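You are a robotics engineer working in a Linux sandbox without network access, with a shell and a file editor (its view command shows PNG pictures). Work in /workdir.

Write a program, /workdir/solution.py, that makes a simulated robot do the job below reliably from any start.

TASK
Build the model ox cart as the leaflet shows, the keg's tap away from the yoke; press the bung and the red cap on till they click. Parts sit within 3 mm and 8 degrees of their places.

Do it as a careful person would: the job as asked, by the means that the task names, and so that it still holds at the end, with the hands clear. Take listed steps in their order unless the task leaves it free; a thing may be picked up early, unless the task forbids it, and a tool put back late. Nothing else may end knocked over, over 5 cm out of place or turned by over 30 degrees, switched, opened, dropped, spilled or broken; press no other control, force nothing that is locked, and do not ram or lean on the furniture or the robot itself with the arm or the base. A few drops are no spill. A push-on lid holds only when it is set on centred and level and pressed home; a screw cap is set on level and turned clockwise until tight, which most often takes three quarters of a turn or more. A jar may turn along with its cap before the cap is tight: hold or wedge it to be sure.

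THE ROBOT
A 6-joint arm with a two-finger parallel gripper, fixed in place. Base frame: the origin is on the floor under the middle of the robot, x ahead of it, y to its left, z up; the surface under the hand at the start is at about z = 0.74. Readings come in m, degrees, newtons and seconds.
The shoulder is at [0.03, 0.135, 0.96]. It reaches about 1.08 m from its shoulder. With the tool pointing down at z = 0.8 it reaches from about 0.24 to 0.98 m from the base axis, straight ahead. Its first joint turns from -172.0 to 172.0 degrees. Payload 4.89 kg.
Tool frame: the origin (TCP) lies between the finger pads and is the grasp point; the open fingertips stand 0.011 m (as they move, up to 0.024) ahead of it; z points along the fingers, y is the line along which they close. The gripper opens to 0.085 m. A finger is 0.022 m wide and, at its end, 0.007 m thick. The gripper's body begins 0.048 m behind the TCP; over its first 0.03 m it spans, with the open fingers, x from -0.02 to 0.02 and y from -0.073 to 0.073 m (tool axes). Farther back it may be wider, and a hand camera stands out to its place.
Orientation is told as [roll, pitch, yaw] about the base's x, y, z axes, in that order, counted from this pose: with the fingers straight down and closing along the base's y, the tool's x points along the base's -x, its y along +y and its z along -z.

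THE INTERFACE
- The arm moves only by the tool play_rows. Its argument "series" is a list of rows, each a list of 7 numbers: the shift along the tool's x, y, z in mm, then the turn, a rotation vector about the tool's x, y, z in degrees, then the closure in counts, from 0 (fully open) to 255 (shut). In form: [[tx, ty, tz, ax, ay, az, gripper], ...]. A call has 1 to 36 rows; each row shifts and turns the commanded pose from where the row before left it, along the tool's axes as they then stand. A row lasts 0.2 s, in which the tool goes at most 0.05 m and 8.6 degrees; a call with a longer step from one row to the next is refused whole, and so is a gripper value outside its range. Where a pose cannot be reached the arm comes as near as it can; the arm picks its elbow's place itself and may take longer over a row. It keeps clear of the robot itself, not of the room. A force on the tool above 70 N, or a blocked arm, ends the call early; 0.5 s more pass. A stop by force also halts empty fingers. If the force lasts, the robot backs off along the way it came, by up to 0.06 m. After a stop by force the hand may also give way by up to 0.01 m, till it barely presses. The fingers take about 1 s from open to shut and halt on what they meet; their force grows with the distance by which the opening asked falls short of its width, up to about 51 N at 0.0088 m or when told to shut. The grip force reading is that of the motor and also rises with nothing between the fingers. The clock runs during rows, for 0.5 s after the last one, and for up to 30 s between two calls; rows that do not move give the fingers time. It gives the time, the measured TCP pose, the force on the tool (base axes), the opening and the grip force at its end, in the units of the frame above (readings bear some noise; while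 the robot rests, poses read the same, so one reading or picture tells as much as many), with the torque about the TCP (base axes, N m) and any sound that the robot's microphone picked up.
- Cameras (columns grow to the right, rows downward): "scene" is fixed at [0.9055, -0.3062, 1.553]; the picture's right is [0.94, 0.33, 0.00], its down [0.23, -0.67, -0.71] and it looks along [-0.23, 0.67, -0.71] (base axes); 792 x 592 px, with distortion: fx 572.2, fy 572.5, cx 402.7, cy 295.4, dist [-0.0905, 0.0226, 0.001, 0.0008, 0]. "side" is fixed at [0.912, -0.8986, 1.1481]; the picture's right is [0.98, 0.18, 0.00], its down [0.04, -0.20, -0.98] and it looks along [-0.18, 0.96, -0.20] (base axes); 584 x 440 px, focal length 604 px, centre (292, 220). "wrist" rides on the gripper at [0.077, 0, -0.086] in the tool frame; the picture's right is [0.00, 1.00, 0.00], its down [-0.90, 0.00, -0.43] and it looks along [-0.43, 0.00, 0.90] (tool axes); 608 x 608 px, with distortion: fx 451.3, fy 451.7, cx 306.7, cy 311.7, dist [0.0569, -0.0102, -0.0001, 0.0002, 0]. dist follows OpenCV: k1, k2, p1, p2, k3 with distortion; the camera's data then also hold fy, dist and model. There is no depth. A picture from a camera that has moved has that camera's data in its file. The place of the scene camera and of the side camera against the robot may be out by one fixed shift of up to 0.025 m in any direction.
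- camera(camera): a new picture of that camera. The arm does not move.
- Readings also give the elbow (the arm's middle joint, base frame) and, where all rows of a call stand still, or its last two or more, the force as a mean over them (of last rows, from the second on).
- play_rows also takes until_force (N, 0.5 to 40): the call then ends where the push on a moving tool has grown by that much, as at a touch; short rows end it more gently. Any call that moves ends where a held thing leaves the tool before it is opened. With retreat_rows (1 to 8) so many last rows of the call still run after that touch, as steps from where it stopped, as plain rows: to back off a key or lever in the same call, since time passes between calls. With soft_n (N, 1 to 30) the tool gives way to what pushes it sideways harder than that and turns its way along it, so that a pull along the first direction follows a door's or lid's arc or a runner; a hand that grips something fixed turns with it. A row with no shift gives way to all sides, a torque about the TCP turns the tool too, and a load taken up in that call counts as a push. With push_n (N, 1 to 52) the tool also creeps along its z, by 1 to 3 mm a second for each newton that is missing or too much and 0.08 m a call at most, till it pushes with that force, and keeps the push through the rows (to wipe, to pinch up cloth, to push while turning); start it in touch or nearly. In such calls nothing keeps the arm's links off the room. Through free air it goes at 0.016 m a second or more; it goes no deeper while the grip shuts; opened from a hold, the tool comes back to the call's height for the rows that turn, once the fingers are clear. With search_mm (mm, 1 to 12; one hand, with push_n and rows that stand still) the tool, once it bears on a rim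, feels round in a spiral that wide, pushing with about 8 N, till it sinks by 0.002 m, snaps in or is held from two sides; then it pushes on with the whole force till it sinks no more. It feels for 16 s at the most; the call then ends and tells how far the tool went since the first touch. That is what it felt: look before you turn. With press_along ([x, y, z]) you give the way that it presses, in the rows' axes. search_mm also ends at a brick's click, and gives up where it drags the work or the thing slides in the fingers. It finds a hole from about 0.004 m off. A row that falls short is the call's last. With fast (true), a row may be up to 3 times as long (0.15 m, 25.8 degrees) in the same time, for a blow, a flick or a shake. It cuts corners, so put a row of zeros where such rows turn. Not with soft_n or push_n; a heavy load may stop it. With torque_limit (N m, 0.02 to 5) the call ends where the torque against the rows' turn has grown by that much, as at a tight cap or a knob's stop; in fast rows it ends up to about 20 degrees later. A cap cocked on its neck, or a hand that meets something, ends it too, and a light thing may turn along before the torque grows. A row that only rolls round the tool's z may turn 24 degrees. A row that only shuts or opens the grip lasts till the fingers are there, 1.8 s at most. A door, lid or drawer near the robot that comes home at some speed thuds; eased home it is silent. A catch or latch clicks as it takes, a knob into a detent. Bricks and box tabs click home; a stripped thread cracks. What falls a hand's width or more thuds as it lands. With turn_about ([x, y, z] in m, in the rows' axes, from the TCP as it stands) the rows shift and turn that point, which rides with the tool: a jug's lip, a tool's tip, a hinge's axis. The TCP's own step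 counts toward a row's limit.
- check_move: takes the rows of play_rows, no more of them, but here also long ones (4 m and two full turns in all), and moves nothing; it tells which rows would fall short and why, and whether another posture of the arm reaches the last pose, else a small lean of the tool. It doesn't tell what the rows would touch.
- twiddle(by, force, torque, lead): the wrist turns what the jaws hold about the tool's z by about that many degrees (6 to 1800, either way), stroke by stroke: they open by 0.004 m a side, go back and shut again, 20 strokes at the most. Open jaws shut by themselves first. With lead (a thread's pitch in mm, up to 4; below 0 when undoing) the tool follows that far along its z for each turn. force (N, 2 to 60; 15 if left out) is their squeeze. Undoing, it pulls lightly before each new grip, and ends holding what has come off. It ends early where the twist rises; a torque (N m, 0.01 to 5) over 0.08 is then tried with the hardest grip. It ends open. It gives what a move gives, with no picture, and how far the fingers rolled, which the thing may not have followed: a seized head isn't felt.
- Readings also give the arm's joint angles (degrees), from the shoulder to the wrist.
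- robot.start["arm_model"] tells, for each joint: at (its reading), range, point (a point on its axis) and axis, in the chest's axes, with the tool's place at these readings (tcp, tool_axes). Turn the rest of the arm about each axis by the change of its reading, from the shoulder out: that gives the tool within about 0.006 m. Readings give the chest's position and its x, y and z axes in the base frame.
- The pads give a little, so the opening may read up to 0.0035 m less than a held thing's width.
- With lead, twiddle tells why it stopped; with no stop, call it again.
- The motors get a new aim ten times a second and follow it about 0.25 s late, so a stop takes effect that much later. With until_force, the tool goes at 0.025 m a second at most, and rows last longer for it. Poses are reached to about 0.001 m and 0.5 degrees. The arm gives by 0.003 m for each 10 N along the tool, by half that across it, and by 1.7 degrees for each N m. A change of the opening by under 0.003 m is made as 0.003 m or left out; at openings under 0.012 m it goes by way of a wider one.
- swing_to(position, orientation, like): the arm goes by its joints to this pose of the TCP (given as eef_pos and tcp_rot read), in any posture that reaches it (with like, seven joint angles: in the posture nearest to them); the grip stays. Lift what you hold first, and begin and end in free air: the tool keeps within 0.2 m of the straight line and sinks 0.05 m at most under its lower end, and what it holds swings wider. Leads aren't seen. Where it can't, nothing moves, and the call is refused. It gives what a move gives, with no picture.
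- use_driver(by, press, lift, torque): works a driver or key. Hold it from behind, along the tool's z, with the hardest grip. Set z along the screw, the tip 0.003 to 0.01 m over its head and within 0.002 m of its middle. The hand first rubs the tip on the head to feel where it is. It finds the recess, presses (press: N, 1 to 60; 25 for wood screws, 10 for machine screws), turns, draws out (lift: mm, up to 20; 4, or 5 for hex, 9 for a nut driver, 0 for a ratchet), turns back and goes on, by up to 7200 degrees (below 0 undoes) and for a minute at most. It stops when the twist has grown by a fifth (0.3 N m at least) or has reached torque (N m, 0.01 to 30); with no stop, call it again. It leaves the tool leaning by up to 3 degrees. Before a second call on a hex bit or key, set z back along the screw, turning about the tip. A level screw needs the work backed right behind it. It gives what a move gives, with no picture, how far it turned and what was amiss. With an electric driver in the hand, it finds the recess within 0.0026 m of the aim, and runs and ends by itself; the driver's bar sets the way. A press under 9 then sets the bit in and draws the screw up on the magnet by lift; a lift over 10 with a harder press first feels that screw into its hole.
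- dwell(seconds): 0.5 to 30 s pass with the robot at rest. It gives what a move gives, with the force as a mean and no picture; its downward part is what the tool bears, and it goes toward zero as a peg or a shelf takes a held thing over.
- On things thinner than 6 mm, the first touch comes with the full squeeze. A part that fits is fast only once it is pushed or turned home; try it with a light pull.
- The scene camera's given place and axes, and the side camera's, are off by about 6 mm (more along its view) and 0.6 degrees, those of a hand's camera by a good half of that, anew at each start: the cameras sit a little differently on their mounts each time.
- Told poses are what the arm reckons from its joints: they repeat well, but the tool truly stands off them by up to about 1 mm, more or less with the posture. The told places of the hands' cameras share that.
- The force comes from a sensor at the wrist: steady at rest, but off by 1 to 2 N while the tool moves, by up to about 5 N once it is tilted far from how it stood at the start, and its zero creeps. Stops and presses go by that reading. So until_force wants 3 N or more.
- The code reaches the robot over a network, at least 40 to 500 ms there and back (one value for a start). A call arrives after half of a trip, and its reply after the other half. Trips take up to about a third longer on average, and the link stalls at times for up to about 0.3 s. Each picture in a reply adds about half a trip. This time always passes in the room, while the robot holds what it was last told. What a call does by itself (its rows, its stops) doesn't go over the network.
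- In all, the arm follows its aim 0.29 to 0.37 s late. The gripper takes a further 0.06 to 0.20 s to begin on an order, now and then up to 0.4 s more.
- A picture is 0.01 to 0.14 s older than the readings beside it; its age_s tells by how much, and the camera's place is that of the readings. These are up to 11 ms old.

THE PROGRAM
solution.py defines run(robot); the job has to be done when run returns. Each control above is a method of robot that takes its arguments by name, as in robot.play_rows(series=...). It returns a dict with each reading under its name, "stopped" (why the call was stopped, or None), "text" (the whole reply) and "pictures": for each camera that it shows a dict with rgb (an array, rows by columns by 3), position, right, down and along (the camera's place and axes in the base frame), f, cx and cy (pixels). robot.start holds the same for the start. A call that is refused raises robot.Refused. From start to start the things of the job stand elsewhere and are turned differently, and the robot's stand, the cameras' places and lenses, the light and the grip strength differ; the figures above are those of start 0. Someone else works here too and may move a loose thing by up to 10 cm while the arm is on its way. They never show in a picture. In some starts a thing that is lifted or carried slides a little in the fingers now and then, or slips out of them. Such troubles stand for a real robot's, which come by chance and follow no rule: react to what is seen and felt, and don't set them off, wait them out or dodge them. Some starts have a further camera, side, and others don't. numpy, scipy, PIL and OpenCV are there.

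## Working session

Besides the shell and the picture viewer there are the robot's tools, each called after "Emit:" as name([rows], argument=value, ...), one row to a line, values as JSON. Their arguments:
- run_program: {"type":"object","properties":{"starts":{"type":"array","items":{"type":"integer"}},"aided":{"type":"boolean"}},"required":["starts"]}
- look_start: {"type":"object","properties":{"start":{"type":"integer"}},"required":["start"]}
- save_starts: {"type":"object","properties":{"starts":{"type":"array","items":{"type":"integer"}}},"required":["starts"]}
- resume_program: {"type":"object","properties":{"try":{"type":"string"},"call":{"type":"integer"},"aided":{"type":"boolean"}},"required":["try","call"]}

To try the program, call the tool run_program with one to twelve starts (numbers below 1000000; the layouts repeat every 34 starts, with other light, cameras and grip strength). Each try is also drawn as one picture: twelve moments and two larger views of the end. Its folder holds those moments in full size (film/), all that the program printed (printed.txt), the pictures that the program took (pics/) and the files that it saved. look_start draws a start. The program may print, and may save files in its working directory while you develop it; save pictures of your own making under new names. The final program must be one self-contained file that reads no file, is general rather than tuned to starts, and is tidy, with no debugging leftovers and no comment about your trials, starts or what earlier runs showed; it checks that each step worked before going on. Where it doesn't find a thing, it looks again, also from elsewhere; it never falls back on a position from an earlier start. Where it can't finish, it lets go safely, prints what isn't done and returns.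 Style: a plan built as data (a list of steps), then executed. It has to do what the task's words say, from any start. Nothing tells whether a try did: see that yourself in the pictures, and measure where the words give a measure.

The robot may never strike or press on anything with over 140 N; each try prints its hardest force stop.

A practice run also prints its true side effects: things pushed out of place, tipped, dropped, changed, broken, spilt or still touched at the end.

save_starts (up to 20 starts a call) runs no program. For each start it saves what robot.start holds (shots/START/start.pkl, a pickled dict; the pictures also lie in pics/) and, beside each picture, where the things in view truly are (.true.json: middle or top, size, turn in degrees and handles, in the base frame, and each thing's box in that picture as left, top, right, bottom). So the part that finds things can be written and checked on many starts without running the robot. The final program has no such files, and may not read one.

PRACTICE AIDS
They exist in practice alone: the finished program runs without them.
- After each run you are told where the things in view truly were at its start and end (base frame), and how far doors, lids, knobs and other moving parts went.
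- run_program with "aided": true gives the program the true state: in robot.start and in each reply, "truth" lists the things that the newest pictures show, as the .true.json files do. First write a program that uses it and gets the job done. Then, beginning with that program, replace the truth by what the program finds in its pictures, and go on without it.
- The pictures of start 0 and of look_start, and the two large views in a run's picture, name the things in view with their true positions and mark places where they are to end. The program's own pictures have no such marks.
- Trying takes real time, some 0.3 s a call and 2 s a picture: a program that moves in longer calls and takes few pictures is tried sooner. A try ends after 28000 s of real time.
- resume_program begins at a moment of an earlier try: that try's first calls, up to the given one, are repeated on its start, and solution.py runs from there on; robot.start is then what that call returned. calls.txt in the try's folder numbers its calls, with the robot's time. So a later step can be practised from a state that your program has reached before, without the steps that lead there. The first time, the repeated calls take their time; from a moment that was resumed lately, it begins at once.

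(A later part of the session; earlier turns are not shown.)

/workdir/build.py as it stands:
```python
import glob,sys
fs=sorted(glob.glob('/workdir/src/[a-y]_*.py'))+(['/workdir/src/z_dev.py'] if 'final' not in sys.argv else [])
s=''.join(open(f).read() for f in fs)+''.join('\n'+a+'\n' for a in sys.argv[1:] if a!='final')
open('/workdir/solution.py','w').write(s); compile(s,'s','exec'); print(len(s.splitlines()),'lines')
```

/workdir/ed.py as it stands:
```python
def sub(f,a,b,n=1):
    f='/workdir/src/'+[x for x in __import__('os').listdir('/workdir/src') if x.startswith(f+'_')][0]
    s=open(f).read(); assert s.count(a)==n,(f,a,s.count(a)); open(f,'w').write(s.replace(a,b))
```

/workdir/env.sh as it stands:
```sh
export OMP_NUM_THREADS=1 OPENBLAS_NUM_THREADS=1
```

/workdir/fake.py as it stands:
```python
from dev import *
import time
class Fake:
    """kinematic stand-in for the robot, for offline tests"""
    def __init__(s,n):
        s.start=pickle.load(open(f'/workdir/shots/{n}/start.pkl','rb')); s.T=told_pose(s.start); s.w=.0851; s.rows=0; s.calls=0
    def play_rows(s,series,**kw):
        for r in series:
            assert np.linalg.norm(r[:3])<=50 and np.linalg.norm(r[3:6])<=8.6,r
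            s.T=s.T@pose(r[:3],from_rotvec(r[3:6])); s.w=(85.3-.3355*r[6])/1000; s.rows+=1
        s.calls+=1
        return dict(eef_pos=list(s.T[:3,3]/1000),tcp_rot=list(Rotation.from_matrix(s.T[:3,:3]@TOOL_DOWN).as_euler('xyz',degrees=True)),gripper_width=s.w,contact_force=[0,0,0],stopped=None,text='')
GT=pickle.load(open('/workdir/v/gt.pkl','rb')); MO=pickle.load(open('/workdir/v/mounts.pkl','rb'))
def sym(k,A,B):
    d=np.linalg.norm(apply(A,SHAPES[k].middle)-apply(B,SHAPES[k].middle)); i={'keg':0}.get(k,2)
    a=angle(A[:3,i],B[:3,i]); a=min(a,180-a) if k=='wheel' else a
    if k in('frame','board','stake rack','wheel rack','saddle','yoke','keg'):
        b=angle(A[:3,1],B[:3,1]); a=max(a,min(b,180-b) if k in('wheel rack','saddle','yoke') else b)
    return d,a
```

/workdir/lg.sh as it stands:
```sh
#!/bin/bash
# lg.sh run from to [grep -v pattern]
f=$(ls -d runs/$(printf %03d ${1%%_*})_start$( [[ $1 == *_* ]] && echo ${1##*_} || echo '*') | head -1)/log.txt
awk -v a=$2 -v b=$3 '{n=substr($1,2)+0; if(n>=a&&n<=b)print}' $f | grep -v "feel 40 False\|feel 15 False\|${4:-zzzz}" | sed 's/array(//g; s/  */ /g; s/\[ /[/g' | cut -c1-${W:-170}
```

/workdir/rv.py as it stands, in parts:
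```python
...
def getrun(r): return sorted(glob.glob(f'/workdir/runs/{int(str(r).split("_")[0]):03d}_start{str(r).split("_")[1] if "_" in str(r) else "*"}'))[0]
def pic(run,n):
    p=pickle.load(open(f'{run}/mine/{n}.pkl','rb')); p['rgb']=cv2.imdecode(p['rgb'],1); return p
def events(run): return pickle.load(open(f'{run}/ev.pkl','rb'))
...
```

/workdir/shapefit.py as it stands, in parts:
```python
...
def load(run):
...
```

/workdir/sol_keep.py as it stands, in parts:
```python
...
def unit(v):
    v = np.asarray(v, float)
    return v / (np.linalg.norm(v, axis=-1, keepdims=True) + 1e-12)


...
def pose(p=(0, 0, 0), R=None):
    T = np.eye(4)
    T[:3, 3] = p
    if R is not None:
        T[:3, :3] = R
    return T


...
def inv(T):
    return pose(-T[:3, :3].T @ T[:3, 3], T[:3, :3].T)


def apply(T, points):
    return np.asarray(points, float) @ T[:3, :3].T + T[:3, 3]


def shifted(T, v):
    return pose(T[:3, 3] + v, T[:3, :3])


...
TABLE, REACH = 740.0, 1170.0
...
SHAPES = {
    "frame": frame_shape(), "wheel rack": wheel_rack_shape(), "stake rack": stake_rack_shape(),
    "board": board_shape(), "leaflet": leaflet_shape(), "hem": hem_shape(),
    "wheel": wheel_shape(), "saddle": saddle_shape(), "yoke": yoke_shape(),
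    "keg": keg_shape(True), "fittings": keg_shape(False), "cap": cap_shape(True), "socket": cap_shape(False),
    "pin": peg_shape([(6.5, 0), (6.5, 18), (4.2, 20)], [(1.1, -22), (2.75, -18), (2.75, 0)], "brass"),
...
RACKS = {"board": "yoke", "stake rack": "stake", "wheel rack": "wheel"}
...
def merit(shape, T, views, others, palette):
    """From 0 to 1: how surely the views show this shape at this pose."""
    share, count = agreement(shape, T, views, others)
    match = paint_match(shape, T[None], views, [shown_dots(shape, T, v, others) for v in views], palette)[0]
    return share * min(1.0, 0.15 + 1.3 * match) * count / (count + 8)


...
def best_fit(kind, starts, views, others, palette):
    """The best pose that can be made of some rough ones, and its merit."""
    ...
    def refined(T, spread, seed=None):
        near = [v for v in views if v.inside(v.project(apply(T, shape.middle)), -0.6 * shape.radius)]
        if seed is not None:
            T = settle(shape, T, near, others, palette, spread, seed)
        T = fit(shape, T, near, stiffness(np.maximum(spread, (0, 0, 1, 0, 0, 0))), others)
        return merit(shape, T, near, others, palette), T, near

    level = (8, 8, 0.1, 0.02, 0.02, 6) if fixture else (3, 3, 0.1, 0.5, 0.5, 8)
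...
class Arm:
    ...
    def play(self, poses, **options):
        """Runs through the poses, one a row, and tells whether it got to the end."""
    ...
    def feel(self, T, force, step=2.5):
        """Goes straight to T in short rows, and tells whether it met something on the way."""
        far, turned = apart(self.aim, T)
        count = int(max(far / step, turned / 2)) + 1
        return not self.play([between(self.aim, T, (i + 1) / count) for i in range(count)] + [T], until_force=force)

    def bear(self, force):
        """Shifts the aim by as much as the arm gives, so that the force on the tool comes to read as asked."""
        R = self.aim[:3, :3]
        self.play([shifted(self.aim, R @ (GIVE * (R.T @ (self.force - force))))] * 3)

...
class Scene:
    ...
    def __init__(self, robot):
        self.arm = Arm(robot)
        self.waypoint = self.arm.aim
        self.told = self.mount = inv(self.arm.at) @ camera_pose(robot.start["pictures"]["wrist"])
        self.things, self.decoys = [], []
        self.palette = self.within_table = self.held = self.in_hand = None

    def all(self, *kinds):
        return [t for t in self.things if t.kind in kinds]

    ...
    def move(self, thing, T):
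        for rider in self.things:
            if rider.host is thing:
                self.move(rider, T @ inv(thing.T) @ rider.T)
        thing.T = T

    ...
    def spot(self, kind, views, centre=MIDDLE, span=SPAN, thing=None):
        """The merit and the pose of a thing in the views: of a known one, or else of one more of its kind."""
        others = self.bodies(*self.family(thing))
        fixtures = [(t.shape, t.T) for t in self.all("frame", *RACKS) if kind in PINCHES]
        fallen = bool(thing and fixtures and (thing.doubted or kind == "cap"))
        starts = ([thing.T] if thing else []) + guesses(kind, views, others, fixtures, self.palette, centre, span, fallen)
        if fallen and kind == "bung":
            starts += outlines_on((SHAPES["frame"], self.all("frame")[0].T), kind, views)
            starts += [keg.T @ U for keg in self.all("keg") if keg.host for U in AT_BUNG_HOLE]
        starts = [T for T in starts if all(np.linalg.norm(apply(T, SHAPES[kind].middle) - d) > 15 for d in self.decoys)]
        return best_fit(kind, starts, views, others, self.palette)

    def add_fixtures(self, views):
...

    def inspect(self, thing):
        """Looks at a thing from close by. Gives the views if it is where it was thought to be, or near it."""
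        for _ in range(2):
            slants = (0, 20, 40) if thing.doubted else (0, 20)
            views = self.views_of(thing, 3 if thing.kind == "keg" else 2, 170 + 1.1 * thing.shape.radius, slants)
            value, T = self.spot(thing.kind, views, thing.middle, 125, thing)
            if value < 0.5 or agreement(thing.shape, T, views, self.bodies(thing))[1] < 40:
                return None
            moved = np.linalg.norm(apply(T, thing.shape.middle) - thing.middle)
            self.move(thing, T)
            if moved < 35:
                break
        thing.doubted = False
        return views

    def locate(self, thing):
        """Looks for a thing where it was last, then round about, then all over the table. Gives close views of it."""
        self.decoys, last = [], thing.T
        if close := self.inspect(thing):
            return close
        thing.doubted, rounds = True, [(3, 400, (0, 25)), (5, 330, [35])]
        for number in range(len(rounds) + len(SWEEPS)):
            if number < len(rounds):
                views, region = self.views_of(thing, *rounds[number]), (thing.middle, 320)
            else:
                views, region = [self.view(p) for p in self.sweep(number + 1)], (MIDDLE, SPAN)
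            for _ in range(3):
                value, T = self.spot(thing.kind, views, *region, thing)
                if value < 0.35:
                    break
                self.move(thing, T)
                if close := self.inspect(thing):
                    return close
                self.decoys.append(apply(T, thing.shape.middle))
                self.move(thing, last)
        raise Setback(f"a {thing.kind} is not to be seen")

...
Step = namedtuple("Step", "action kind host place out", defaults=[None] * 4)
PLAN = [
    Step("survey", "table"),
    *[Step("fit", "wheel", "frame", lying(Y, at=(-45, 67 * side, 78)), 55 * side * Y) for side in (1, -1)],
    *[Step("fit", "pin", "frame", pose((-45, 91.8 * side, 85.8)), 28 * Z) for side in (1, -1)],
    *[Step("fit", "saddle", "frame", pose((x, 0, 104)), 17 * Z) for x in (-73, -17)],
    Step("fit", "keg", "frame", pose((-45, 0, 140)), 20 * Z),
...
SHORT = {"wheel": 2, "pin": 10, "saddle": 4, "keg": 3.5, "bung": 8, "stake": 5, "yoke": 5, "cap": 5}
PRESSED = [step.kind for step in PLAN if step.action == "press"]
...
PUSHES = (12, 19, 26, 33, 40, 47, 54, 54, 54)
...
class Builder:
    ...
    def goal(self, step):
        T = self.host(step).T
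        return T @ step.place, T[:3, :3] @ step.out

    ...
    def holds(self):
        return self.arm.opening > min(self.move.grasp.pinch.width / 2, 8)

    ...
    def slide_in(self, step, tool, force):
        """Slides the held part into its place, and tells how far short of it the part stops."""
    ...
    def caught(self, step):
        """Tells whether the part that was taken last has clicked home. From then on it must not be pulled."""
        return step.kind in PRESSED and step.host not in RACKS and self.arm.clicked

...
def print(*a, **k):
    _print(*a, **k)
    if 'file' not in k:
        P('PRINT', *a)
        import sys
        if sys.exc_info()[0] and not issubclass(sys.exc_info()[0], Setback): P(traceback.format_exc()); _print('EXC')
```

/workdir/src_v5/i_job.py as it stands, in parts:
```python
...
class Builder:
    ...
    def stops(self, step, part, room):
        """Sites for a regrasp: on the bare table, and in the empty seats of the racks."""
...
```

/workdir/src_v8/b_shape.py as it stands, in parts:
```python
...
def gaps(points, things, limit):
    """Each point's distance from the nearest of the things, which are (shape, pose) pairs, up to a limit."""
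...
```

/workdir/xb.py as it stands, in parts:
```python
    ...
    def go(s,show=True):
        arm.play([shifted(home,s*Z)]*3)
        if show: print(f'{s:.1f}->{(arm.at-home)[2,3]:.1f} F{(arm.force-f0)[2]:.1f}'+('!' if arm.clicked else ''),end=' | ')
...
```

```bash
cd /workdir && . ./env.sh && cat > o6.py <<'E'
from rv import *
for r in sys.argv[1:]:
    run=getrun(r); out=[]; last=None
    for e in events(run):
        if not any(PLAN[n].kind=='keg' for n in e['fitted']): continue
        th={k:T for k,T,h in e['things']}; D=inv(th['frame'])@th['keg']; d=(D[:3,3]-(-45,0,140)).round(1)
        if last is None or np.abs(d-last).max()>0.25: out.append(f"{e['call']}:{e['tag']} {d[0]},{d[1]}"); last=d
    print(r,' | '.join(out))
E
python o6.py 28_32 28_66 28_100 28_41 28_52 28_55
```

```text
28_32 263:spot -0.6,-0.6 | 274:refit -0.7,-0.9 | 312:sits 0.9,-0.9 | 475:sits 2.5,-0.9 | 515:refit 0.4,-0.5 | 515:sits 0.7,-0.6
28_66 277:spot 0.5,-0.1 | 288:refit 0.9,-0.6 | 297:refit 1.4,-0.4 | 305:refit 1.5,-0.1 | 324:sits 1.2,-0.0 | 494:sits 2.9,0.0 | 501:refit 3.1,-0.2 | 501:sits 2.8,0.0 | 535:refit 0.0,0.2 | 535:sits 0.2,0.1
28_100 263:spot 0.6,-0.3 | 275:refit 0.3,-0.9 | 284:refit 1.1,-1.6 | 293:refit 1.1,-1.4 | 314:sits 1.4,-1.3 | 355:refit 0.3,0.1 | 518:sits 1.6,0.2
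28_41 235:spot -0.3,0.4 | 265:refit -0.2,0.5 | 274:refit -2.1,1.2 | 279:refit -2.0,1.1 | 293:refit -2.2,1.5 | 302:refit -1.9,1.6 | 311:refit -2.0,1.3 | 329:sits -1.6,1.2 | 372:refit -0.3,0.7 | 372:sits -0.3,0.7
28_52 256:spot -0.3,-0.0 | 287:refit -0.5,-0.6 | 296:refit -0.2,-0.8 | 324:sits 0.5,-0.6
28_55 256:spot 0.5,0.5 | 267:refit -0.4,0.7 | 276:refit -0.1,0.7 | 285:refit -0.2,0.4 | 304:sits 1.3,0.8
```

```bash
cd /workdir && . ./env.sh && cat > o7.py <<'E'
from rv import *
for r in sys.argv[1:]:
    run=getrun(r); E=events(run); out=[]; last=None
    p0=min(e['pic'] for e in E if any(PLAN[n].kind=='keg' for n in e['fitted']))
    for n in range(p0,E[-1]['pic']+1):
        tr=pic(run,n)['truth']; k=[t for t in tr if t['name']=='little keg']; f=[t for t in tr if t['name']=='cart frame']
        if not k or not f: continue
        e=[e for e in E if e['pic']>=n][0]
        F=[T for kk,T,h in e['things'] if kk=='frame'][0]
        d=F[:3,:3].T@(1000*(np.array(k[0]['centre'])-f[0]['centre']))
        out.append(f"{n}{e['things'][e['held']][0][:2] if e['held'] is not None else ''}:{d[0]+57:.1f}")
    print(r,' '.join(out))
E
python o7.py 28_32 28_66 28_100 28_52 28_55
```

```text
28_32 70:-0.4 71:-0.4 72bu:-0.4 73:-0.4 74:-0.4 75:-0.4 76:-0.4 77:0.2 78:0.2 79:0.2 80:0.2 81:0.2 82st:0.2 83:0.3 84:0.3 85st:0.3 86:0.2 87:0.2 88st:0.2 89:0.3 90:0.3 91st:0.3 92:0.2 93:0.2 94st:0.2 95:0.5 96:0.5 97st:0.5 98:0.5 99:0.4 100:2.6 101:2.6 102:2.5 103yo:2.5 104:2.5 105:2.5 106:2.5 107:2.5 108ca:2.5 109:2.4 110:2.4 111:2.4 112:2.4 113:2.4 114:2.4 115:2.4 116:2.4 117:2.4 118:2.4 119:2.4 120ke:-0.5 121:0.3 122:0.3 123:0.3 124:0.3 125:0.3
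28_66 73:0.5 74:0.5 75bu:0.5 76:0.5 77:0.5 78:0.5 79:0.5 80:1.1 81:1.1 82:1.1 83:1.1 84:1.1 85st:1.1 86:1.0 87:1.0 88st:1.0 89:1.0 90:1.0 91st:1.0 92:1.1 93:1.1 94:1.1 95:1.1 96st:1.1 97:1.0 98:1.0 99st:1.0 100:0.8 101:0.8 102st:0.8 103:0.7 104:1.0 105:2.4 106:2.4 107:2.5 108yo:2.5 109:2.5 110:2.5 111:2.5 112:2.5 113ca:2.5 114:2.5 115:2.5 116:2.5 117:2.5 118:2.5 119:2.5 120:2.5 121:2.5 122:2.5 123:2.5 124:2.5 125ke:-0.2 126:-0.4 127:-0.3 128:-0.3 129:-0.3 130:-0.3
28_100 70:0.5 71:0.5 72bu:0.5 73:1.2 74:1.2 75:1.2 76:1.2 77:1.1 78:1.1 79:1.1 80:1.1 81:1.1 82:1.1 83:1.1 84:1.1 85:1.1 86:1.1 87:1.1 88ke:-1.1 89:-0.4 90:-0.3 91:-0.3 92:-0.3 93:-0.3 94:-0.3 95st:-0.3 96:-0.4 97:-0.4 98st:-0.4 99:-0.4 100:-0.4 101st:-0.4 102:-0.3 103:-0.3 104st:-0.3 105:-0.4 106:-0.4 107st:-0.4 108:-0.4 109:-0.4 110st:-0.4 111:-0.4 112:-0.3 113:1.1 114:1.1 115:1.1 116yo:1.1 117:1.3 118:1.3 119:1.3 120:1.3 121ca:1.3 122:1.1 123:1.1 124:1.1 125:1.1
28_52 65:-0.4 66:-0.4 67bu:-0.4 68:-0.4 69:-0.4 70:-0.4 71bu:-0.4 72:0.2 73:0.2 74:0.2 75:0.2 76:0.9 77:0.9 78:0.9 79:0.9 80:0.9 81st:0.9 82:0.8 83:0.8 84st:0.8 85:0.8 86:0.8 87:0.8 88:0.9 89st:0.9 90:1.0 91:1.0 92st:1.0 93:0.9 94:0.9 95:0.9 96:0.9 97st:0.9 98:1.0 99:1.0 100st:1.0 101:0.9 102:0.9 103yo:0.9 104:1.0 105:1.0 106:1.0 107:1.0 108ca:1.0 109:0.9 110:0.9 111:0.9 112:0.9
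28_55 66:0.4 67:0.4 68bu:0.4 69:0.4 70:0.4 71:0.4 72:0.4 73:0.9 74:0.9 75:0.9 76:0.9 77:0.9 78st:0.9 79:0.8 80:0.8 81st:0.8 82:1.1 83:1.1 84st:1.1 85:1.1 86:1.1 87st:1.1 88:1.0 89:1.0 90st:1.0 91:1.1 92:1.1 93st:1.1 94:1.2 95:1.2 96yo:1.2 97:1.1 98:1.1 99:1.1 100:1.1 101ca:1.1 102:1.0 103:1.0 104:1.0 105:1.0
```

```bash
cd /workdir && for a in 32:99 66:104 100:112; do s=${a%%:*}; p=${a##*:}; echo == $s; grep " p$((p-2)) \| p$((p-1)) \| p$p \| p$((p+1)) " runs/028_start$s/log.txt | grep -v reckon | sed 's/array(//g; s/  */ /g; s/\[ /[/g' | cut -c1-160; done
```

```text
== 32
[405 p97 1023s] sight 0.75 4 [0.6 0.01 -0.04 -0.03 0.58 -0. ]
[405 p97 1023s] refit frame True 0.7 [0.24 -0.29 -0.08 0.02 0.01 -0.04]
[408 p97 1028s] feel 9 False before [0.34 -0.09 -0.42] after [0.45 0.06 2.7 -0.19 -0.08 -0.08] [0. -0.7 6.1]
[410 p97 1032s] feel 15 False before [0.35 0.06 2.7 ] after [-0. 0.03 -0.5 -0.1 -0.13 -0.08] [0.1 -0.5 -0.9]
[411 p98 1033s] refit frame True 0.69 [-0. 0.09 -0.13 -0.01 0.05 0.02]
[411 p98 1033s] sits stake True 0.67 [-0.15 -0.39 1.37] [0.2 0.2 -0. ]
[415 p99 1038s] refit frame True 0.89 [-0.45 -0.13 -0.42 -0.03 0.04 0.05]
[416 p99 1040s] feel 8 False before [-0.2 -0.15 0.07] after [0.63 -0.08 -0.9 -0.04 0.15 -0.11] [0.6 -0.4 0.5]
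[418 p99 1064s] feel 30 False before [0.33 0.22 -0.7 ] after [0.63 0.82 -0.4 0.02 -0.06 -0.01] [4.4 4.3 0.5]
[421 p99 1072s] feel 15 False before [-0.1 -0.1 0. ] after [-0.3 -0.1 -0.2 0.07 -0.07 -0. ] [0.2 -0.2 -0.1]
== 66
[424 p102 1018s] sight 0.81 4 [0.15 0.28 -0.13 -0.31 0.26 0.05]
[424 p102 1018s] refit frame True 0.8 [-0.18 -0.08 -0.07 0. 0.06 -0.02]
[427 p102 1023s] feel 9 False before [0.09 -0.05 -0.32] after [0.27 0.2 1.94 0.06 0.04 -0.04] [-0.1 -0.4 5.7]
[429 p102 1026s] feel 15 False before [0.17 0.2 1.94] after [0.17 0.1 -0.26 0. -0.04 -0.04] [0.6 0.1 -0.3]
[430 p103 1027s] refit frame True 0.8 [-0.13 0.21 -0.03 0.02 0.05 0.03]
[430 p103 1027s] sits stake True 0.72 [-0.21 -0.27 1.66] [-0.13 -0.61 0. ]
[434 p104 1031s] refit frame True 0.91 [0.34 0.27 -0.24 0.08 -0.2 -0.1 ]
[435 p104 1033s] feel 8 False before [0.34 0.11 -0.21] after [-0.14 0.39 -0.66 0.19 -0.14 -0.13] [0.3 0.1 0.1]
[437 p104 1057s] feel 30 False before [0.06 0.09 -0.56] after [1.22 2.73 -0.36 0.26 -0.21 -0.13] [5.4 3.6 -0.1]
[440 p104 1065s] feel 15 False before [0. 0. 0.] after [0.3 1. -0.4 -0.07 0.07 0. ] [0.3 0.2 -0.2]
== 100
[448 p110 1067s] sight 0.94 4 [0.03 0.25 -0.2 -0.28 0.25 -0.02]
[448 p110 1067s] refit frame True 0.79 [0.23 0.08 -0.05 0.02 0.03 -0.02]
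[451 p110 1071s] feel 9 False before [-0.16 -0.15 -0.44] after [0.58 0.42 2.08 -0.04 -0.12 -0.05] [0.3 -0.8 5.6]
[453 p110 1074s] feel 15 False before [0.58 0.42 2.08] after [0.01 0.5 -0.32 -0.09 -0.2 -0.05] [0.7 -0.1 -0.2]
[454 p111 1075s] refit frame True 0.75 [-0.06 -0.13 -0.09 0.02 0. -0.01]
[454 p111 1075s] sits stake True 0.77 [0.04 -0.47 1.05] [0.02 -0.15 0. ]
[458 p112 1079s] refit frame True 0.89 [-0.33 0.03 -0.3 0.04 -0.11 -0. ]
[459 p112 1081s] feel 8 False before [-0.18 0.42 -0.14] after [0.07 0.54 -0.22 0.09 0.12 0.35] [0.8 -0.2 0.9]
[461 p112 1103s] feel 30 False before [0.17 0.34 -1.42] after [-0.41 3.8 -1.02 0.3 0.04 0.05] [3.4 4.6 0. ]
[464 p112 1110s] feel 15 False before [0. 0.2 0. ] after [0. 2.1 -0.5 -0.21 -0.06 -0. ] [0.6 -0.1 -0.3]
```

```bash
cd /workdir && . ./env.sh && python - <<'E'
from ed import sub
sub('i','''    Step("fit", "keg", "frame", pose((-45, 0, 140)), 20 * Z),
''','''    Step("draw", "pole", "frame", pose((135.4, 0, 104)), Z),
    Step("fit", "keg", "frame", pose((-45, 0, 140)), 20 * Z),
''')
sub('i','''    Step("draw", "pole", "frame", pose((135.4, 0, 104)), Z),
    Step("fit", "yoke"''','''    Step("fit", "yoke"''')
sub('i','''        """Slides the held part into its place, and tells how far short of it the part stops."""
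        arm, way, free = self.arm, unit(self.goal(step)[1]), self.arm.force
        level = abs(way[2]) < 0.5
''','''        """Slides the held part into its place, and tells whether it gets far enough to be let go."""
        arm, way, free = self.arm, unit(self.goal(step)[1]), self.arm.force
        if step.host == "keg":
            return self.rest_on_catch(tool, way)
        level = abs(way[2]) < 0.5
''')
sub('i','''                return np.inf
            arm.aim = arm.at''','''                return False
            arm.aim = arm.at''')
sub('i','''        touch, short = arm.at, (arm.at - tool)[:3, 3] @ way
        if step.kind in PRESSED and step.host not in RACKS and 0.7 < short < 9.5:
            # The fingers keep the part straight as it meets its catch, but under a hard push it would slide in them.
            for push in PUSHES[:2]:
                if not arm.clicked:
                    arm.bear(free + push * way)
            short = (arm.at - tool)[:3, 3] @ way
            # A catch that has not taken is a spring, which would throw the part if it were let go under load.
            arm.play([arm.at if arm.clicked else shifted(touch, 1.3 * way)] * 3)
        return short
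''','''        touch, short = arm.at, (arm.at - tool)[:3, 3] @ way
        if step.kind == "cap" and short < 9.5:
            # The fingers keep the cap straight as it meets its catch, but under a hard push it would slide in them.
            for push in PUSHES[:3]:
                if not arm.clicked:
                    arm.bear(free + push * way)
            short = (arm.at - tool)[:3, 3] @ way
            arm.play([arm.at if arm.clicked else shifted(touch, 1.3 * way)] * 3)
        return short < SHORT[step.kind]

    def rest_on_catch(self, tool, way):
        """Lowers the bung till it just bears on its catch, which is a spring and would throw it if it were pushed deeper."""
        arm = self.arm
        if arm.feel(shifted(tool, 11.5 * way), 6, 2):
            return False
        arm.play([arm.aim] * 3)
        free = arm.force
        for _ in range(12):
            arm.play([shifted(arm.aim, -0.9 * way)] * 3)
            if (arm.force - free) @ way > 1.7 or (arm.at - tool)[:3, 3] @ way < 5:
                break
        return True
''')
sub('i','''if self.slide_in(step, tool, force) < SHORT[step.kind] and self.holds() or self.caught(step):''','''if self.slide_in(step, tool, force) and self.holds() or self.caught(step):''')
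sub('i','''"bung": 8,''','''"bung": 4,''')
sub('i','''(2, 5.5) if part.kind == "keg"''','''(2.3, 5.5) if part.kind == "keg"''')
E
python build.py; python - <<'E'
from rv import *
run=getrun('28_44'); F=[T for k,T,h in events(run)[-1]['things'] if k=='frame'][0]; last=None
for n in range(95,312):
    b=[t for t in pic(run,n)['truth'] if t['name']=='bung']
    if b:
        c=(apply(inv(F),1000*np.array(b[0]['centre'])).round().tolist(),b[0].get('tilt'))
        if c!=last: print(n,c)
        last=c
E
W=150 ./lg.sh 28_44 446 856 "reckon" | cut -c1-110
```

```text
2399 lines
95 ([-42.0, -1.0, 202.0], 1)
96 ([-50.0, 53.0, 118.0], 162)
121 ([-52.0, 52.0, 118.0], 163)
311 ([31.0, 153.0, 61.0], 180)
[446 p120 1342s] feel 10 False before [-1.33 0.19 -0.17] after [-1.23 -0.01 -0.37 -0.14 -0.1 0.08] [-1.2 0.1 -
[446 p120 1342s] nudged True [135.23 90.55 28.32] 32.800000000000004 35
[446 p120 1342s] PRINT fit bung: the bung is not in its place
[448 p120 1344s] feel 10 False before [-1.1 -0.5 0.1] after [-1.4 -0.7 0.5 0. 0. 0. ] [-1.4 0.9 -0.8]
[454 p122 1353s] spot bung 2 0.16 [-4.47 1.41 -10.66 -7.94 -26.03 23.47]
[461 p125 1378s] spot bung 3 0.66 [57.54 155.09 85.81 -4.71 1.74 -54.32]
[465 p127 1400s] spot bung 2 0.61 [146.18 55.52 -88.58 -0.49 -0.13 -98.66]
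[465 p127 1409s] spot bung 3 0.47 [84.81 108.11 -8.1 4.92 -93.16 -13.58]
[469 p129 1433s] spot bung 2 0.39 [35.48 41.48 95.02 -16.38 92.31 16.6 ]
[469 p129 1441s] spot bung 3 0.43 [73.79 147.37 85.46 -4.29 -2.11 29.88]
[473 p131 1468s] spot bung 2 0.49 [59.2 7.84 2.54 12.88 14.36 -175.98]
[484 p136 1510s] spot bung 5 0.38 [100.71 159.68 70.16 -11.88 -0.74 52.35]
[488 p138 1533s] spot bung 2 0.68 [34.97 62.2 12.04 -14.99 -31.96 -119.26]
[488 p138 1546s] spot bung 5 0.38 [100.71 159.68 70.16 -11.88 -0.74 52.35]
[492 p140 1575s] spot bung 2 0.6 [41.32 54.7 16.99 6.45 5.17 55.28]
[492 p140 1589s] spot bung 5 0.38 [100.71 159.68 70.16 -11.88 -0.74 52.35]
[496 p142 1619s] spot bung 2 0.62 [41.21 54.64 16.31 6.43 5.19 55.56]
[534 p161 1695s] spot bung 19 0.54 [68.39 238.7 -3.34 -2.04 -5.27 117.51]
[539 p163 1728s] spot bung 2 0.53 [56.52 -41.78 94.87 -2.41 13.62 -127.06]
[543 p165 1749s] spot bung 2 0.43 [-56.87 97.45 -94.93 -5.56 -9.92 48.04]
[543 p165 1775s] spot bung 19 0.5 [70.17 217.74 -3.23 -3.3 5.48 -147.16]
[547 p167 1807s] spot bung 2 0.51 [56.79 -65.42 87.42 4.07 -0.79 61.37]
[551 p169 1826s] spot bung 2 0.63 [35.93 13.66 -88.22 -84.95 -82.7 65.11]
[551 p169 1849s] spot bung 19 0.5 [70.17 217.74 -3.23 -3.3 5.48 -147.16]
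[555 p171 1881s] spot bung 2 0.39 [-13.11 7.4 88.63 0.13 -0.05 87.99]
[582 p184 1933s] spot bung 13 0.53 [83.95 252.46 -3.21 -4.62 1.83 -63.91]
[586 p186 1957s] spot bung 2 0.66 [52.75 -62.16 88.16 -46.62 -80.92 46.2 ]
[592 p188 1989s] spot bung 2 0.54 [-176.32 -94.48 0.93 40.28 83.3 -39.83]
[592 p188 1991s] take bung [361.62 450.71 852.61] cost 11.9 tilt 60 30 ((0, 0, 13.5), [0., 1., 0.]), 18) open 
[595 p189 2002s] refit bung False 0.0 [0. 0. 0. 0. 0. 0.]
[595 p189 2002s] PRINT fit bung: the bung is not where it was
[597 p189 2004s] feel 10 False before [0. 0. 0.2] after [0.1 0. 0.6 -0.08 -0.06 0. ] [-2.2 1.1 -3.3]
[623 p202 2049s] spot bung 13 0.39 [174.03 58.74 -1.1 27.49 177.8 0.09]
[627 p204 2070s] spot bung 2 0.67 [174.03 56.43 0.44 59.06 170.01 -0.01]
[631 p206 2090s] spot bung 2 0.47 [47.53 28.42 -89.42 -0.78 0.5 -99.3 ]
[637 p209 2115s] spot bung 3 0.51 [-0.33 0.14 0.37 -0.19 -0.06 1.23]
[641 p211 2137s] spot bung 2 0.43 [50.01 -5.31 -89.89 0.22 -0.01 -35.57]
[641 p211 2145s] spot bung 3 0.49 [201.93 75.7 -89.77 -46.11 173.97 0.06]
[646 p213 2171s] spot bung 2 0.3 [-51.47 45.49 90.86 0.24 0.95 135.69]
[646 p213 2178s] spot bung 3 0.59 [150.07 27.1 -90.18 -116.38 128.55 -7.02]
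[650 p215 2201s] spot bung 2 0.5 [-32.56 34.19 91.42 3.67 7.71 -68.01]
[663 p220 2245s] spot bung 5 0.51 [113.06 51.42 0.24 179. -18.62 -0.03]
[667 p222 2266s] spot bung 2 0.44 [57.71 45.65 -0. 0.17 0.13 175.51]
[667 p222 2280s] spot bung 5 0.46 [103.79 66.14 -4.67 2.16 163.28 -14.98]
[671 p224 2308s] spot bung 2 0.55 [38.19 46.3 14.32 -3.15 39.43 151.73]
[671 p224 2320s] spot bung 5 0.32 [17.34 -2.84 -94.06 161.63 -74.71 -11.59]
[709 p243 2396s] spot bung 19 0.63 [105.71 154.42 -83.06 37.55 169.58 -25.37]
[713 p245 2420s] spot bung 2 0.57 [-0.19 1.03 2.63 3.63 -0.99 -3.71]
[713 p245 2438s] plan bung bung {} False [460. 608. 773.]
[713 p245 2450s] plan bung bung {'aside': True} False [460. 608. 773.]
[713 p245 2450s] nudge bung [-65.16 -68.38 33.02]
[718 p245 2484s] feel 7 False before [-0.11 -0.49 0.18] after [0.45 -0.5 -0.64 0.09 0.12 0.03] [2.3 -4.5 -0.7]
[720 p245 2485s] feel 10 False before [0.35 -0.5 -0.54] after [0.35 0.2 -0.54 0.09 0.12 0.03] [2.6 -4.2 -0.5]
[720 p245 2485s] nudged True [-76.05 -59.03 33. ] 0.0 52
[726 p247 2499s] spot bung 2 0.34 [-0.51 -2.8 86.29 -42.05 -80.88 -82.7 ]
[733 p250 2526s] spot bung 3 0.61 [-22.12 -96.35 79.95 7.78 14.33 116.32]
[737 p252 2547s] spot bung 2 0.49 [77.65 -2.1 1.39 0.15 -0.41 -125.36]
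[737 p252 2558s] spot bung 3 0.51 [5.25 -1.13 -8.74 11.27 11.86 105.42]
[742 p254 2589s] spot bung 2 0.45 [-6.63 -63.96 150.52 -12.25 -8.2 -57.27]
[742 p254 2600s] spot bung 3 0.45 [37.13 -28.21 79.81 -107.03 -7.77 110.47]
[747 p256 2629s] spot bung 2 0.44 [26.8 -3.37 1.09 -94.09 49.65 94.81]
[757 p261 2667s] spot bung 5 0.55 [75.23 -85.37 -8.95 -0.24 20.78 173.74]
[761 p263 2690s] spot bung 2 0.51 [-58.54 50. 90.02 -0. 0.02 -17.41]
[761 p263 2705s] spot bung 5 0.43 [40.78 -53.05 81.26 12.05 -7.75 -69.94]
[765 p265 2730s] spot bung 2 0.34 [-0.83 -51.55 -0.04 -0.09 -0.28 -112.35]
[765 p265 2744s] spot bung 5 0.29 [-61.44 -261.82 -15.49 83.86 -53.45 53.39]
[803 p284 2818s] spot bung 19 0.53 [-14.45 -35.41 -8.59 8.8 13.16 103.44]
[807 p286 2843s] spot bung 2 0.49 [44.71 -114.67 0.15 0.04 -1.43 -130.17]
[807 p286 2863s] spot bung 19 0.53 [-14.45 -35.41 -8.59 8.8 13.16 103.44]
[811 p288 2893s] spot bung 2 0.54 [59.55 -60.19 87.37 2.8 3.89 -21.55]
[815 p290 2913s] spot bung 2 0.44 [-132.26 63.18 -90.63 -9.35 -38.29 -74.37]
[815 p290 2933s] spot bung 19 0.53 [-14.45 -35.41 -8.59 8.8 13.16 103.44]
[819 p292 2964s] spot bung 2 0.56 [46.23 -113.75 -0.37 0.15 -1.01 -125.3 ]
[846 p305 3015s] spot bung 13 0.42 [46.09 -510.13 -24.09 -111.22 -26.36 122.26]
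[850 p307 3034s] spot bung 2 0.2 [55.14 -118.2 8.61 169.98 58.87 -0.73]
[850 p307 3047s] spot bung 13 0.85 [47.81 -102.16 88.29 -133.13 -24.18 -110.68]
[854 p309 3073s] spot bung 2 0.89 [0.31 -0.16 -0.48 -0.07 0.48 -1.14]
[854 p309 3078s] take bung [525.99 507.93 855.69] cost 5.2 tilt 17 0 ((0, 0, 7), [0., 1., 0.]), 18) open 29 29
```

```bash
cd /workdir && . ./env.sh && cat > o8.py <<'E'
from rv import *
import collections
N={'bung':'bung','pin':'linchpin','cap':'cap','saddle':'keg saddle','keg':'little keg','stake':'stake','yoke':'yoke','wheel':'cart wheel'}
R=collections.defaultdict(list)
for run in sorted(glob.glob('runs/02[1-8]_start*')):
    if not os.path.exists(run+'/ev.pkl') or not os.path.exists(run+'/log.txt'): continue
    E=[e for e in events(run) if e['tag']=='spot']; L=[l for l in open(run+'/log.txt') if '  spot ' in l]
    if len(E)!=len(L): continue
    for e,l in zip(E,L):
        if e['kind'] not in N or e['n']>3 or e['T'] is None: continue
        w=l.split('spot ')[1].split(); v=float(w[2])
        tr=[t for k in range(e['n']) for t in (pic(run,e['pic']-k)['truth'] or []) if N[e['kind']] in t['name']]
        if pic(run,e['pic'])['truth'] is None: continue
        d=min([np.linalg.norm(1000*np.array(t['centre'])-apply(e['T'],SHAPES[e['kind']].middle)) for t in tr]+[999])
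        if d>6 and not tr and e['kind']=='cap': continue
        R[e['kind'],d<6].append((v,run[6:8]+'_'+run.split('start')[1],e['pic']))
for k in sorted(R):
    a=sorted(R[k]); v=np.array([x[0] for x in a])
    print(k,len(v),np.percentile(v,[0,2,10,50,90,100]).round(2), a[:5] if k[1] else a[-5:])
E
python o8.py
```

```text
('bung', np.False_) 511 [0.   0.12 0.25 0.44 0.58 0.73] [(0.67, '25_3', 250), (0.67, '25_3', 445), (0.68, '28_44', 138), (0.7, '25_27', 477), (0.73, '28_44', 118)]
('bung', np.True_) 162 [0.31 0.36 0.75 0.89 0.93 0.96] [(0.31, '22_31', 58), (0.33, '25_3', 111), (0.34, '28_44', 265), (0.35, '25_3', 113), (0.39, '28_44', 129)]
('cap', np.True_) 1 [0.91 0.91 0.91 0.91 0.91 0.91] [(0.91, '23_9', 104)]
('keg', np.False_) 18 [0.   0.   0.01 0.01 0.02 0.05] [(0.02, '24_66', 270), (0.02, '24_66', 313), (0.02, '24_66', 356), (0.03, '24_66', 412), (0.05, '24_66', 72)]
('keg', np.True_) 113 [0.79 0.8  0.82 0.86 0.9  0.92] [(0.79, '28_100', 86), (0.8, '22_28', 74), (0.8, '24_24', 51), (0.8, '24_66', 60), (0.81, '23_24', 51)]
('pin', np.False_) 10 [0.   0.   0.01 0.02 0.42 0.55] [(0.02, '21_26', 124), (0.19, '21_26', 30), (0.27, '21_26', 37), (0.4, '21_26', 35), (0.55, '21_26', 33)]
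('pin', np.True_) 167 [0.58 0.75 0.83 0.9  0.93 0.95] [(0.58, '21_25', 38), (0.72, '21_23', 102), (0.74, '24_66', 40), (0.75, '24_48', 27), (0.76, '23_33', 37)]
('saddle', np.True_) 124 [0.61 0.68 0.71 0.79 0.86 0.9 ] [(0.61, '21_20', 49), (0.68, '23_29', 45), (0.68, '23_29', 50), (0.68, '23_33', 53), (0.68, '24_24', 40)]
('stake', np.False_) 30 [0.07 0.1  0.14 0.18 0.29 0.44] [(0.29, '21_26', 216), (0.29, '21_26', 305), (0.31, '21_26', 213), (0.4, '21_26', 303), (0.44, '21_20', 525)]
('stake', np.True_) 32 [0.47 0.53 0.61 0.78 0.83 0.86] [(0.47, '21_20', 527), (0.56, '23_24', 74), (0.57, '21_20', 534), (0.61, '28_52', 95), (0.65, '21_20', 549)]
('wheel', np.False_) 2 [0.03 0.03 0.05 0.12 0.18 0.2 ] [(0.03, '23_32', 104), (0.2, '23_32', 107)]
('wheel', np.True_) 12 [0.75 0.76 0.78 0.85 0.9  0.93] [(0.75, '23_32', 100), (0.78, '23_32', 50), (0.82, '21_19', 42), (0.82, '23_32', 83), (0.84, '21_19', 21)]
('yoke', False) 13 [0.04 0.04 0.08 0.67 0.72 0.75] [(0.69, '21_20', 361), (0.7, '21_20', 365), (0.7, '21_20', 371), (0.72, '21_20', 363), (0.75, '21_20', 399)]
('yoke', np.True_) 38 [0.52 0.54 0.6  0.72 0.79 0.9 ] [(0.52, '21_23', 394), (0.55, '21_26', 361), (0.55, '21_26', 443), (0.57, '21_20', 403), (0.62, '21_25', 373)]
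```

```bash
cd /workdir && . ./env.sh && sed -n 95,204p src/b_shape.py && cat > o9.py <<'E'
from rv import *
import collections
N={'bung':'bung','pin':'linchpin','saddle':'keg saddle','keg':'little keg','stake':'stake','yoke':'yoke','wheel':'cart wheel'}
R=collections.defaultdict(list)
for run in sorted(glob.glob('runs/02[1-8]_start*')):
    if not os.path.exists(run+'/ev.pkl') or not os.path.exists(run+'/log.txt'): continue
    E=[e for e in events(run) if e['tag']=='spot']; L=[l for l in open(run+'/log.txt') if '  spot ' in l]
    if len(E)!=len(L): continue
    for e,l in zip(E,L):
        if e['kind'] not in N or e['n']>3 or e['T'] is None: continue
        w=l.split('spot ')[1].split(); v=float(w[2])
        if v<0.45: continue
        tr=[t for k in range(e['n']) for t in (pic(run,e['pic']-k)['truth'] or []) if N[e['kind']] in t['name']]
        if pic(run,e['pic'])['truth'] is None: continue
        S=SHAPES[e['kind']]; m=apply(e['T'],S.middle)
        d=min([np.linalg.norm(1000*np.array(t['centre'])-m) for t in tr]+[999])
        B=[(SHAPES[k],T) for k,T,h in e['things'] if k!=e['kind']]
        pts=apply(e['T'],S.dots); g=np.minimum(gaps(pts,B,20),pts[:,2]-TABLE)
        F=[T for k,T,h in e['things'] if k=='frame'][0]
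        R[e['kind'],d<6].append((v,run[6:8]+'_'+run.split('start')[1],e['pic'],g.min(),(g<-1.5).mean(),apply(inv(F),m)))
pickle.dump(R,open('v/spots.pkl','wb'))
for k in sorted(R):
    a=R[k]; print(k,len(a),'gap',np.percentile([x[3] for x in a],[0,3,10,25,50,75,90,100]).round(1),'share',np.percentile([x[4] for x in a],[0,10,25,50,75,90,97,100]).round(2))
E
python o9.py
```

```text
            self.line(T, low, np.roll(low, -1, 0), side, -Z, True)
            self.line(T, high, np.roll(high, -1, 0), side, Z, True)
            self.line(T, low, high, before, side, (before * side).sum(1) < 0.85)
        pieces = [outline]
        if np.cross(before, side)[:, 2].min() < -1e-6:
            pieces, after, xs = [], np.roll(outline, -1, 0), np.unique(outline[:, 0])
            for x0, x1 in zip(xs, xs[1:]):
                spans = [(a, b) for a, b in zip(outline, after) if min(a[0], b[0]) <= x0 and max(a[0], b[0]) >= x1]
                pieces.append([(x, a[1] + (b[1] - a[1]) * (x - a[0]) / (b[0] - a[0]))
                               for a, b in spans for x in (x0, x1)])
        for piece in pieces:
            self.solid([(x, y, z) for x, y in piece for z in (lo, hi)], paint, T)

    def box(self, x, y, z, paint=None, T=np.eye(4), seen=True):
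        self.prism(rectangle(*x, *y), *z, paint, T, seen)

    def lathe(self, profile, paint=None, T=np.eye(4), n=24, rings=None, seen=True):
        """A convex turned piece from (radius, z) pairs; rings names the corners that show as edges."""
        profile = np.array(profile, float)
        hoops = [np.c_[circle(r, n), np.full(n, z)] for r, z in profile]
        self.solid(np.concatenate([h[::2] for h in hoops]), paint, T)
        if not seen:
            return
        out = unit(np.c_[circle(1, n) + np.roll(circle(1, n), -1, 0), np.zeros(n)])
        normals = [unit(dz * out - dr * Z) for dr, dz in np.diff(profile, axis=0)]
        normals = [np.tile(-Z, (n, 1))] + normals + [np.tile(Z, (n, 1))]
        for i, hoop in enumerate(hoops):
            sharp = normals[i][0] @ normals[i + 1][0] < 0.5 if rings is None else i in rings
            self.line(T, hoop, np.roll(hoop, -1, 0), normals[i], normals[i + 1], sharp)
            if i:
                self.line(T, hoops[i - 1], hoop, normals[i], np.roll(normals[i], 1, 0), False)

    def rim(self, points, normal, T=np.eye(4)):
        """The rim of a hole."""
        self.line(T, points, np.roll(points, -1, 0), normal, normal, True)

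    def opening(self, outline, z, T=np.eye(4)):
        self.rim(np.c_[outline, np.full(len(outline), z)], Z, T)

    def bore(self, radius, x, y, barrel, T):
        """The rim of a hole down z into a barrel of that radius which lies along x."""
        xy = circle(radius, 16)
        points = np.c_[xy + (x, y), np.sqrt(barrel ** 2 - xy[:, 1] ** 2)]
        self.rim(points, unit((points - (0, y, 0)) * (0, 1, 1)), T)

    def done(self):
        self.edges = np.concatenate(self.lines) if self.lines else np.zeros((0, 13))
        hulls = [ConvexHull(s) for s in self.solids]
        faces = [np.unique(np.round(h.equations, 4), axis=0) for h in hulls]
        self.planes = np.concatenate(faces).astype(np.float32)
        self.first = np.cumsum([0] + [len(f) for f in faces[:-1]])
        self.corners = np.concatenate(self.solids)
        self.lo, self.hi = self.corners.min(0), self.corners.max(0)
        self.middle = (self.lo + self.hi) / 2
        self.radius = np.linalg.norm(self.corners - self.middle, axis=1).max()
        self.cloud = np.concatenate([creases(h) for h in hulls])
        spacing = np.sqrt(sum(h.area for h in hulls) / 600)
        dots = [speckle(h, spacing) for h in hulls]
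        paints = np.repeat([PAINTS.index(p) if p else -1 for p in self.paints], [len(d) for d in dots])
        dots = np.concatenate(dots)
        bare = (self.distance(dots[:, :3] + 0.3 * dots[:, 3:]) > 0) & (paints >= 0)
        self.dots, self.normals, self.paint = dots[bare, :3], dots[bare, 3:], paints[bare]
        return self

    def repaint(self, paint, where):
        self.paint[where(*self.dots.T)] = PAINTS.index(paint)
        return self

    def distance(self, points):
        """A lower bound of each point's distance, below zero inside."""
        d = points.astype(np.float32) @ self.planes[:, :3].T + self.planes[:, 3]
        return np.maximum.reduceat(d, self.first, 1).min(1)

    def hides(self, points, eye, grown=-0.25):
        """Which points this shape hides from the eye."""
        hidden = np.zeros(len(points), bool)
        way = unit(eye - points)
        near = np.linalg.norm(np.cross(way, self.middle - points), axis=1) < self.radius + abs(grown)
        if near.any():
            height = points[near].astype(np.float32) @ self.planes[:, :3].T + (self.planes[:, 3] - np.float32(grown))
            rate = way[near].astype(np.float32) @ self.planes[:, :3].T + np.float32(1e-9)
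            reach = -height / rate
            enter = np.maximum.reduceat(np.where(rate < 0, reach, 0), self.first, 1)
            leave = np.minimum.reduceat(np.where(rate > 0, reach, 1e4), self.first, 1)
            far = np.linalg.norm(eye - points[near], axis=1)[:, None]
            hidden[near] = ((leave > np.maximum(enter, 0) + 0.2) & (enter < far)).any(1)
        return hidden

    def samples(self, eye, spacing):
        """Points on the edges that face the eye: edge numbers, places along them, and whether in outline."""
        a, b, n1, n2, sharp = np.split(self.edges, [3, 6, 9, 12], 1)
        way = unit(eye - (a + b) / 2)
        f1, f2 = (n1 * way).sum(1), (n2 * way).sum(1)
        outline = f1 * f2 <= 0
        use = np.flatnonzero(outline | (sharp[:, 0] > 0) & (np.maximum(f1, f2) > 0.2))
        ends = np.r_[0, np.cumsum(np.linalg.norm(np.cross(b[use] - a[use], way[use]), axis=1))]
        along = np.arange(spacing / 2, ends[-1], spacing)
        i = np.searchsorted(ends, along) - 1
        return use[i], (along - ends[i]) / (ends[i + 1] - ends[i]), outline[use[i]]


def gaps(points, things, limit):
    """Each point's distance from the nearest of the things, which are (shape, pose) pairs, up to a limit."""
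    found = np.full(len(points), float(limit))
    for shape, T in things:
        local = (points - T[:3, 3]) @ T[:3, :3]
        near = np.all((local > shape.lo - limit) & (local < shape.hi + limit), 1)
        if near.any():
            found[near] = np.minimum(found[near], shape.distance(local[near]))
    return found
('bung', np.False_) 249 gap [-21.4 -11.7  -8.5  -6.9  -2.7   0.4   1.7  13.9] share [0.   0.   0.   0.06 0.27 0.38 0.5  0.87]
('bung', np.True_) 157 gap [-6.5 -4.9 -2.7 -1.1 -0.5 -0.   0.3  1.4] share [0.   0.   0.   0.   0.   0.05 0.1  0.11]
('keg', np.True_) 113 gap [-3.4 -2.6 -1.5 -0.9 -0.4  0.1  0.4  1.1] share [0.   0.   0.   0.   0.   0.   0.   0.01]
('pin', np.False_) 1 gap [-2.2 -2.2 -2.2 -2.2 -2.2 -2.2 -2.2 -2.2] share [0.02 0.02 0.02 0.02 0.02 0.02 0.02 0.02]
('pin', np.True_) 167 gap [-14.   -2.1  -1.4  -0.8  -0.5  -0.2   0.1   0.9] share [0.   0.   0.   0.   0.   0.   0.07 0.24]
('saddle', np.True_) 124 gap [-9.  -1.9 -1.5 -1.  -0.6 -0.3  0.3  2. ] share [0.   0.   0.   0.   0.   0.01 0.06 0.21]
('stake', np.True_) 32 gap [-7.  -7.  -6.9 -6.8 -6.4 -0.   0.3  0.4] share [0.   0.   0.   0.08 0.09 0.09 0.09 0.09]
('wheel', np.True_) 12 gap [-0.8 -0.8 -0.7 -0.7 -0.5 -0.1  0.4  0.9] share [0. 0. 0. 0. 0. 0. 0. 0.]
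('yoke', False) 8 gap [-7.2 -7.2 -7.2 -6.6 -1.6 -0.9 -0.7 -0.3] share [0.   0.   0.   0.01 0.15 0.18 0.2  0.21]
('yoke', np.True_) 38 gap [-8.1 -7.3 -3.6 -3.  -1.8 -0.8  0.   1.6] share [0.   0.   0.   0.03 0.16 0.23 0.26 0.3 ]
```

```bash
cd /workdir && . ./env.sh && python - <<'E'
from rv import *
R=pickle.load(open('v/spots.pkl','rb'))
a=[x for x in R['bung',False] if x[4]<0.15 and x[3]<2.5]
print(len(a),np.percentile([x[0] for x in a],[10,50,75,90,97,100]))
for x in sorted(a,key=lambda x:-x[0])[:14]: print(x[:3],round(x[3],1),x[5].round())
print('true')
for x in sorted(R['bung',True],key=lambda x:x[0])[:10]: print(x[:3],round(x[3],1),x[5].round())
E
grep -n "best_fit" src/*.py *.py | head
```

```text
147 [0.47 0.52 0.56 0.62 0.67 0.73]
(0.73, '28_44', 118) -1.2 [104. -14.  25.]
(0.68, '28_44', 138) -2.4 [-105.    3.  111.]
(0.67, '25_27', 541) 0.3 [-52. -64.  24.]
(0.67, '25_3', 250) 1.3 [-47. -31. 115.]
(0.67, '25_3', 445) 0.2 [-109.  -78.   26.]
(0.66, '28_44', 186) -5.8 [-87.  25. 117.]
(0.65, '25_27', 118) 0.6 [ 42.   2. 117.]
(0.65, '25_64', 461) 1.6 [-159.  -25.   29.]
(0.63, '25_3', 214) 1.2 [ 43. -37. 114.]
(0.63, '28_44', 169) -0.7 [-92.  59.  28.]
(0.62, '25_27', 169) 0.4 [129.  27.  27.]
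(0.62, '25_27', 475) 1.8 [-50. -61.  25.]
(0.62, '25_27', 511) -4.3 [-45.  22. 115.]
(0.62, '25_27', 552) -0.2 [-166.   11.   13.]
true
(0.49, '28_44', 131) -0.2 [-58.  50. 115.]
(0.49, '28_44', 252) -0.5 [-58.  52. 114.]
(0.5, '28_44', 343) -6.5 [-59.   1. 174.]
(0.51, '28_44', 209) 0.5 [-57.  51. 114.]
(0.51, '28_44', 325) -1.8 [-61.   1. 179.]
(0.55, '28_44', 103) -2.3 [-53.  50. 113.]
(0.67, '28_44', 204) 0.3 [-57.  51. 114.]
(0.71, '25_28', 97) 1.4 [ 7. 68. 28.]
(0.73, '21_23', 172) -2.8 [456. 114.   7.]
(0.73, '28_44', 77) -0.6 [-98.  54. 111.]
src/e_find.py:219:def best_fit(kind, starts, views, others, palette):
src/h_scene.py:208:        return best_fit(kind, starts, views, others, self.palette)
sol_keep.py:979:def best_fit(kind, starts, views, others, palette):
sol_keep.py:1668:        return best_fit(kind, starts, views, others, self.palette)
solution.py:979:def best_fit(kind, starts, views, others, palette):
solution.py:1668:        return best_fit(kind, starts, views, others, self.palette)
t43.py:13:    v,T=best_fit(kind,cands,views,others,sc.palette); print('true',v,agreement(t.shape,T,views,others),apply(inv(F),apply(T,t.shape.middle)))
```

```bash
cd /workdir && . ./env.sh && python - <<'E'
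from ed import sub
sub('e','''def best_fit(kind, starts, views, others, palette):
    """The best pose that can be made of some rough ones, and its merit."""''','''def best_fit(kind, starts, views, others, palette, possible):
    """The best of the possible poses that can be made of some rough ones, and its merit."""''')
sub('e','''        return merit(shape, T, near, others, palette), T, near
''','''        return merit(shape, T, near, others, palette) * possible(T), T, near
''')
sub('h','''        starts = [T for T in starts if all(np.linalg.norm(apply(T, SHAPES[kind].middle) - d) > 15 for d in self.decoys)]
        return best_fit(kind, starts, views, others, self.palette)
''','''
        def possible(T):
            sunk = kind == "bung" and (gaps(apply(T, SHAPES[kind].dots), others, 2) < -1.5).mean() > 0.2
            return not sunk and all(np.linalg.norm(apply(T, SHAPES[kind].middle) - d) > 15 for d in self.decoys)

        return best_fit(kind, starts, views, others, self.palette, possible)
''')
sub('h','''    def inspect(self, thing):
        """Looks at a thing from close by. Gives the views if it is where it was thought to be, or near it."""
''','''    def inspect(self, thing, wary=True):
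        """Looks at a thing from close by. Gives the views if it is where it was thought to be, or near it."""
''')
sub('h','''            moved = np.linalg.norm(apply(T, thing.shape.middle) - thing.middle)
            self.move(thing, T)
''','''            moved = np.linalg.norm(apply(T, thing.shape.middle) - thing.middle)
            if wary and thing.kind == "bung" and value < 0.74 and (thing.doubted or moved > 12):
                # The dark nooks of the cart can look much like the bung, so a faint likeness is kept for the last.
                self.faint.append((value, T))
                return None
            self.move(thing, T)
''')
sub('h','''        self.decoys, last = [], thing.T
''','''        self.decoys, self.faint, last = [], [], thing.T
''')
sub('h','''        self.things, self.decoys = [], []
''','''        self.things, self.decoys, self.faint = [], [], []
''')
sub('h','''                if close := self.inspect(thing):
                    return close
                self.decoys.append(apply(T, thing.shape.middle))
                self.move(thing, last)
        raise''','''                decoys, self.decoys = self.decoys, []
                if close := self.inspect(thing):
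                    return close
                self.decoys = decoys + [apply(T, thing.shape.middle)]
                self.move(thing, last)
        self.decoys = []
        for _, T in sorted(self.faint, key=lambda f: -f[0])[:3]:
            self.move(thing, T)
            if close := self.inspect(thing, wary=False):
                return close
        raise''')
E
python build.py; grep -n "decoys" src/*.py
```

```text
2413 lines
src/h_scene.py:104:        self.things, self.decoys, self.faint = [], [], []
src/h_scene.py:210:            return not sunk and all(np.linalg.norm(apply(T, SHAPES[kind].middle) - d) > 15 for d in self.decoys)
src/h_scene.py:286:        self.decoys, self.faint, last = [], [], thing.T
src/h_scene.py:300:                decoys, self.decoys = self.decoys, []
src/h_scene.py:303:                self.decoys = decoys + [apply(T, thing.shape.middle)]
src/h_scene.py:305:        self.decoys = []
```

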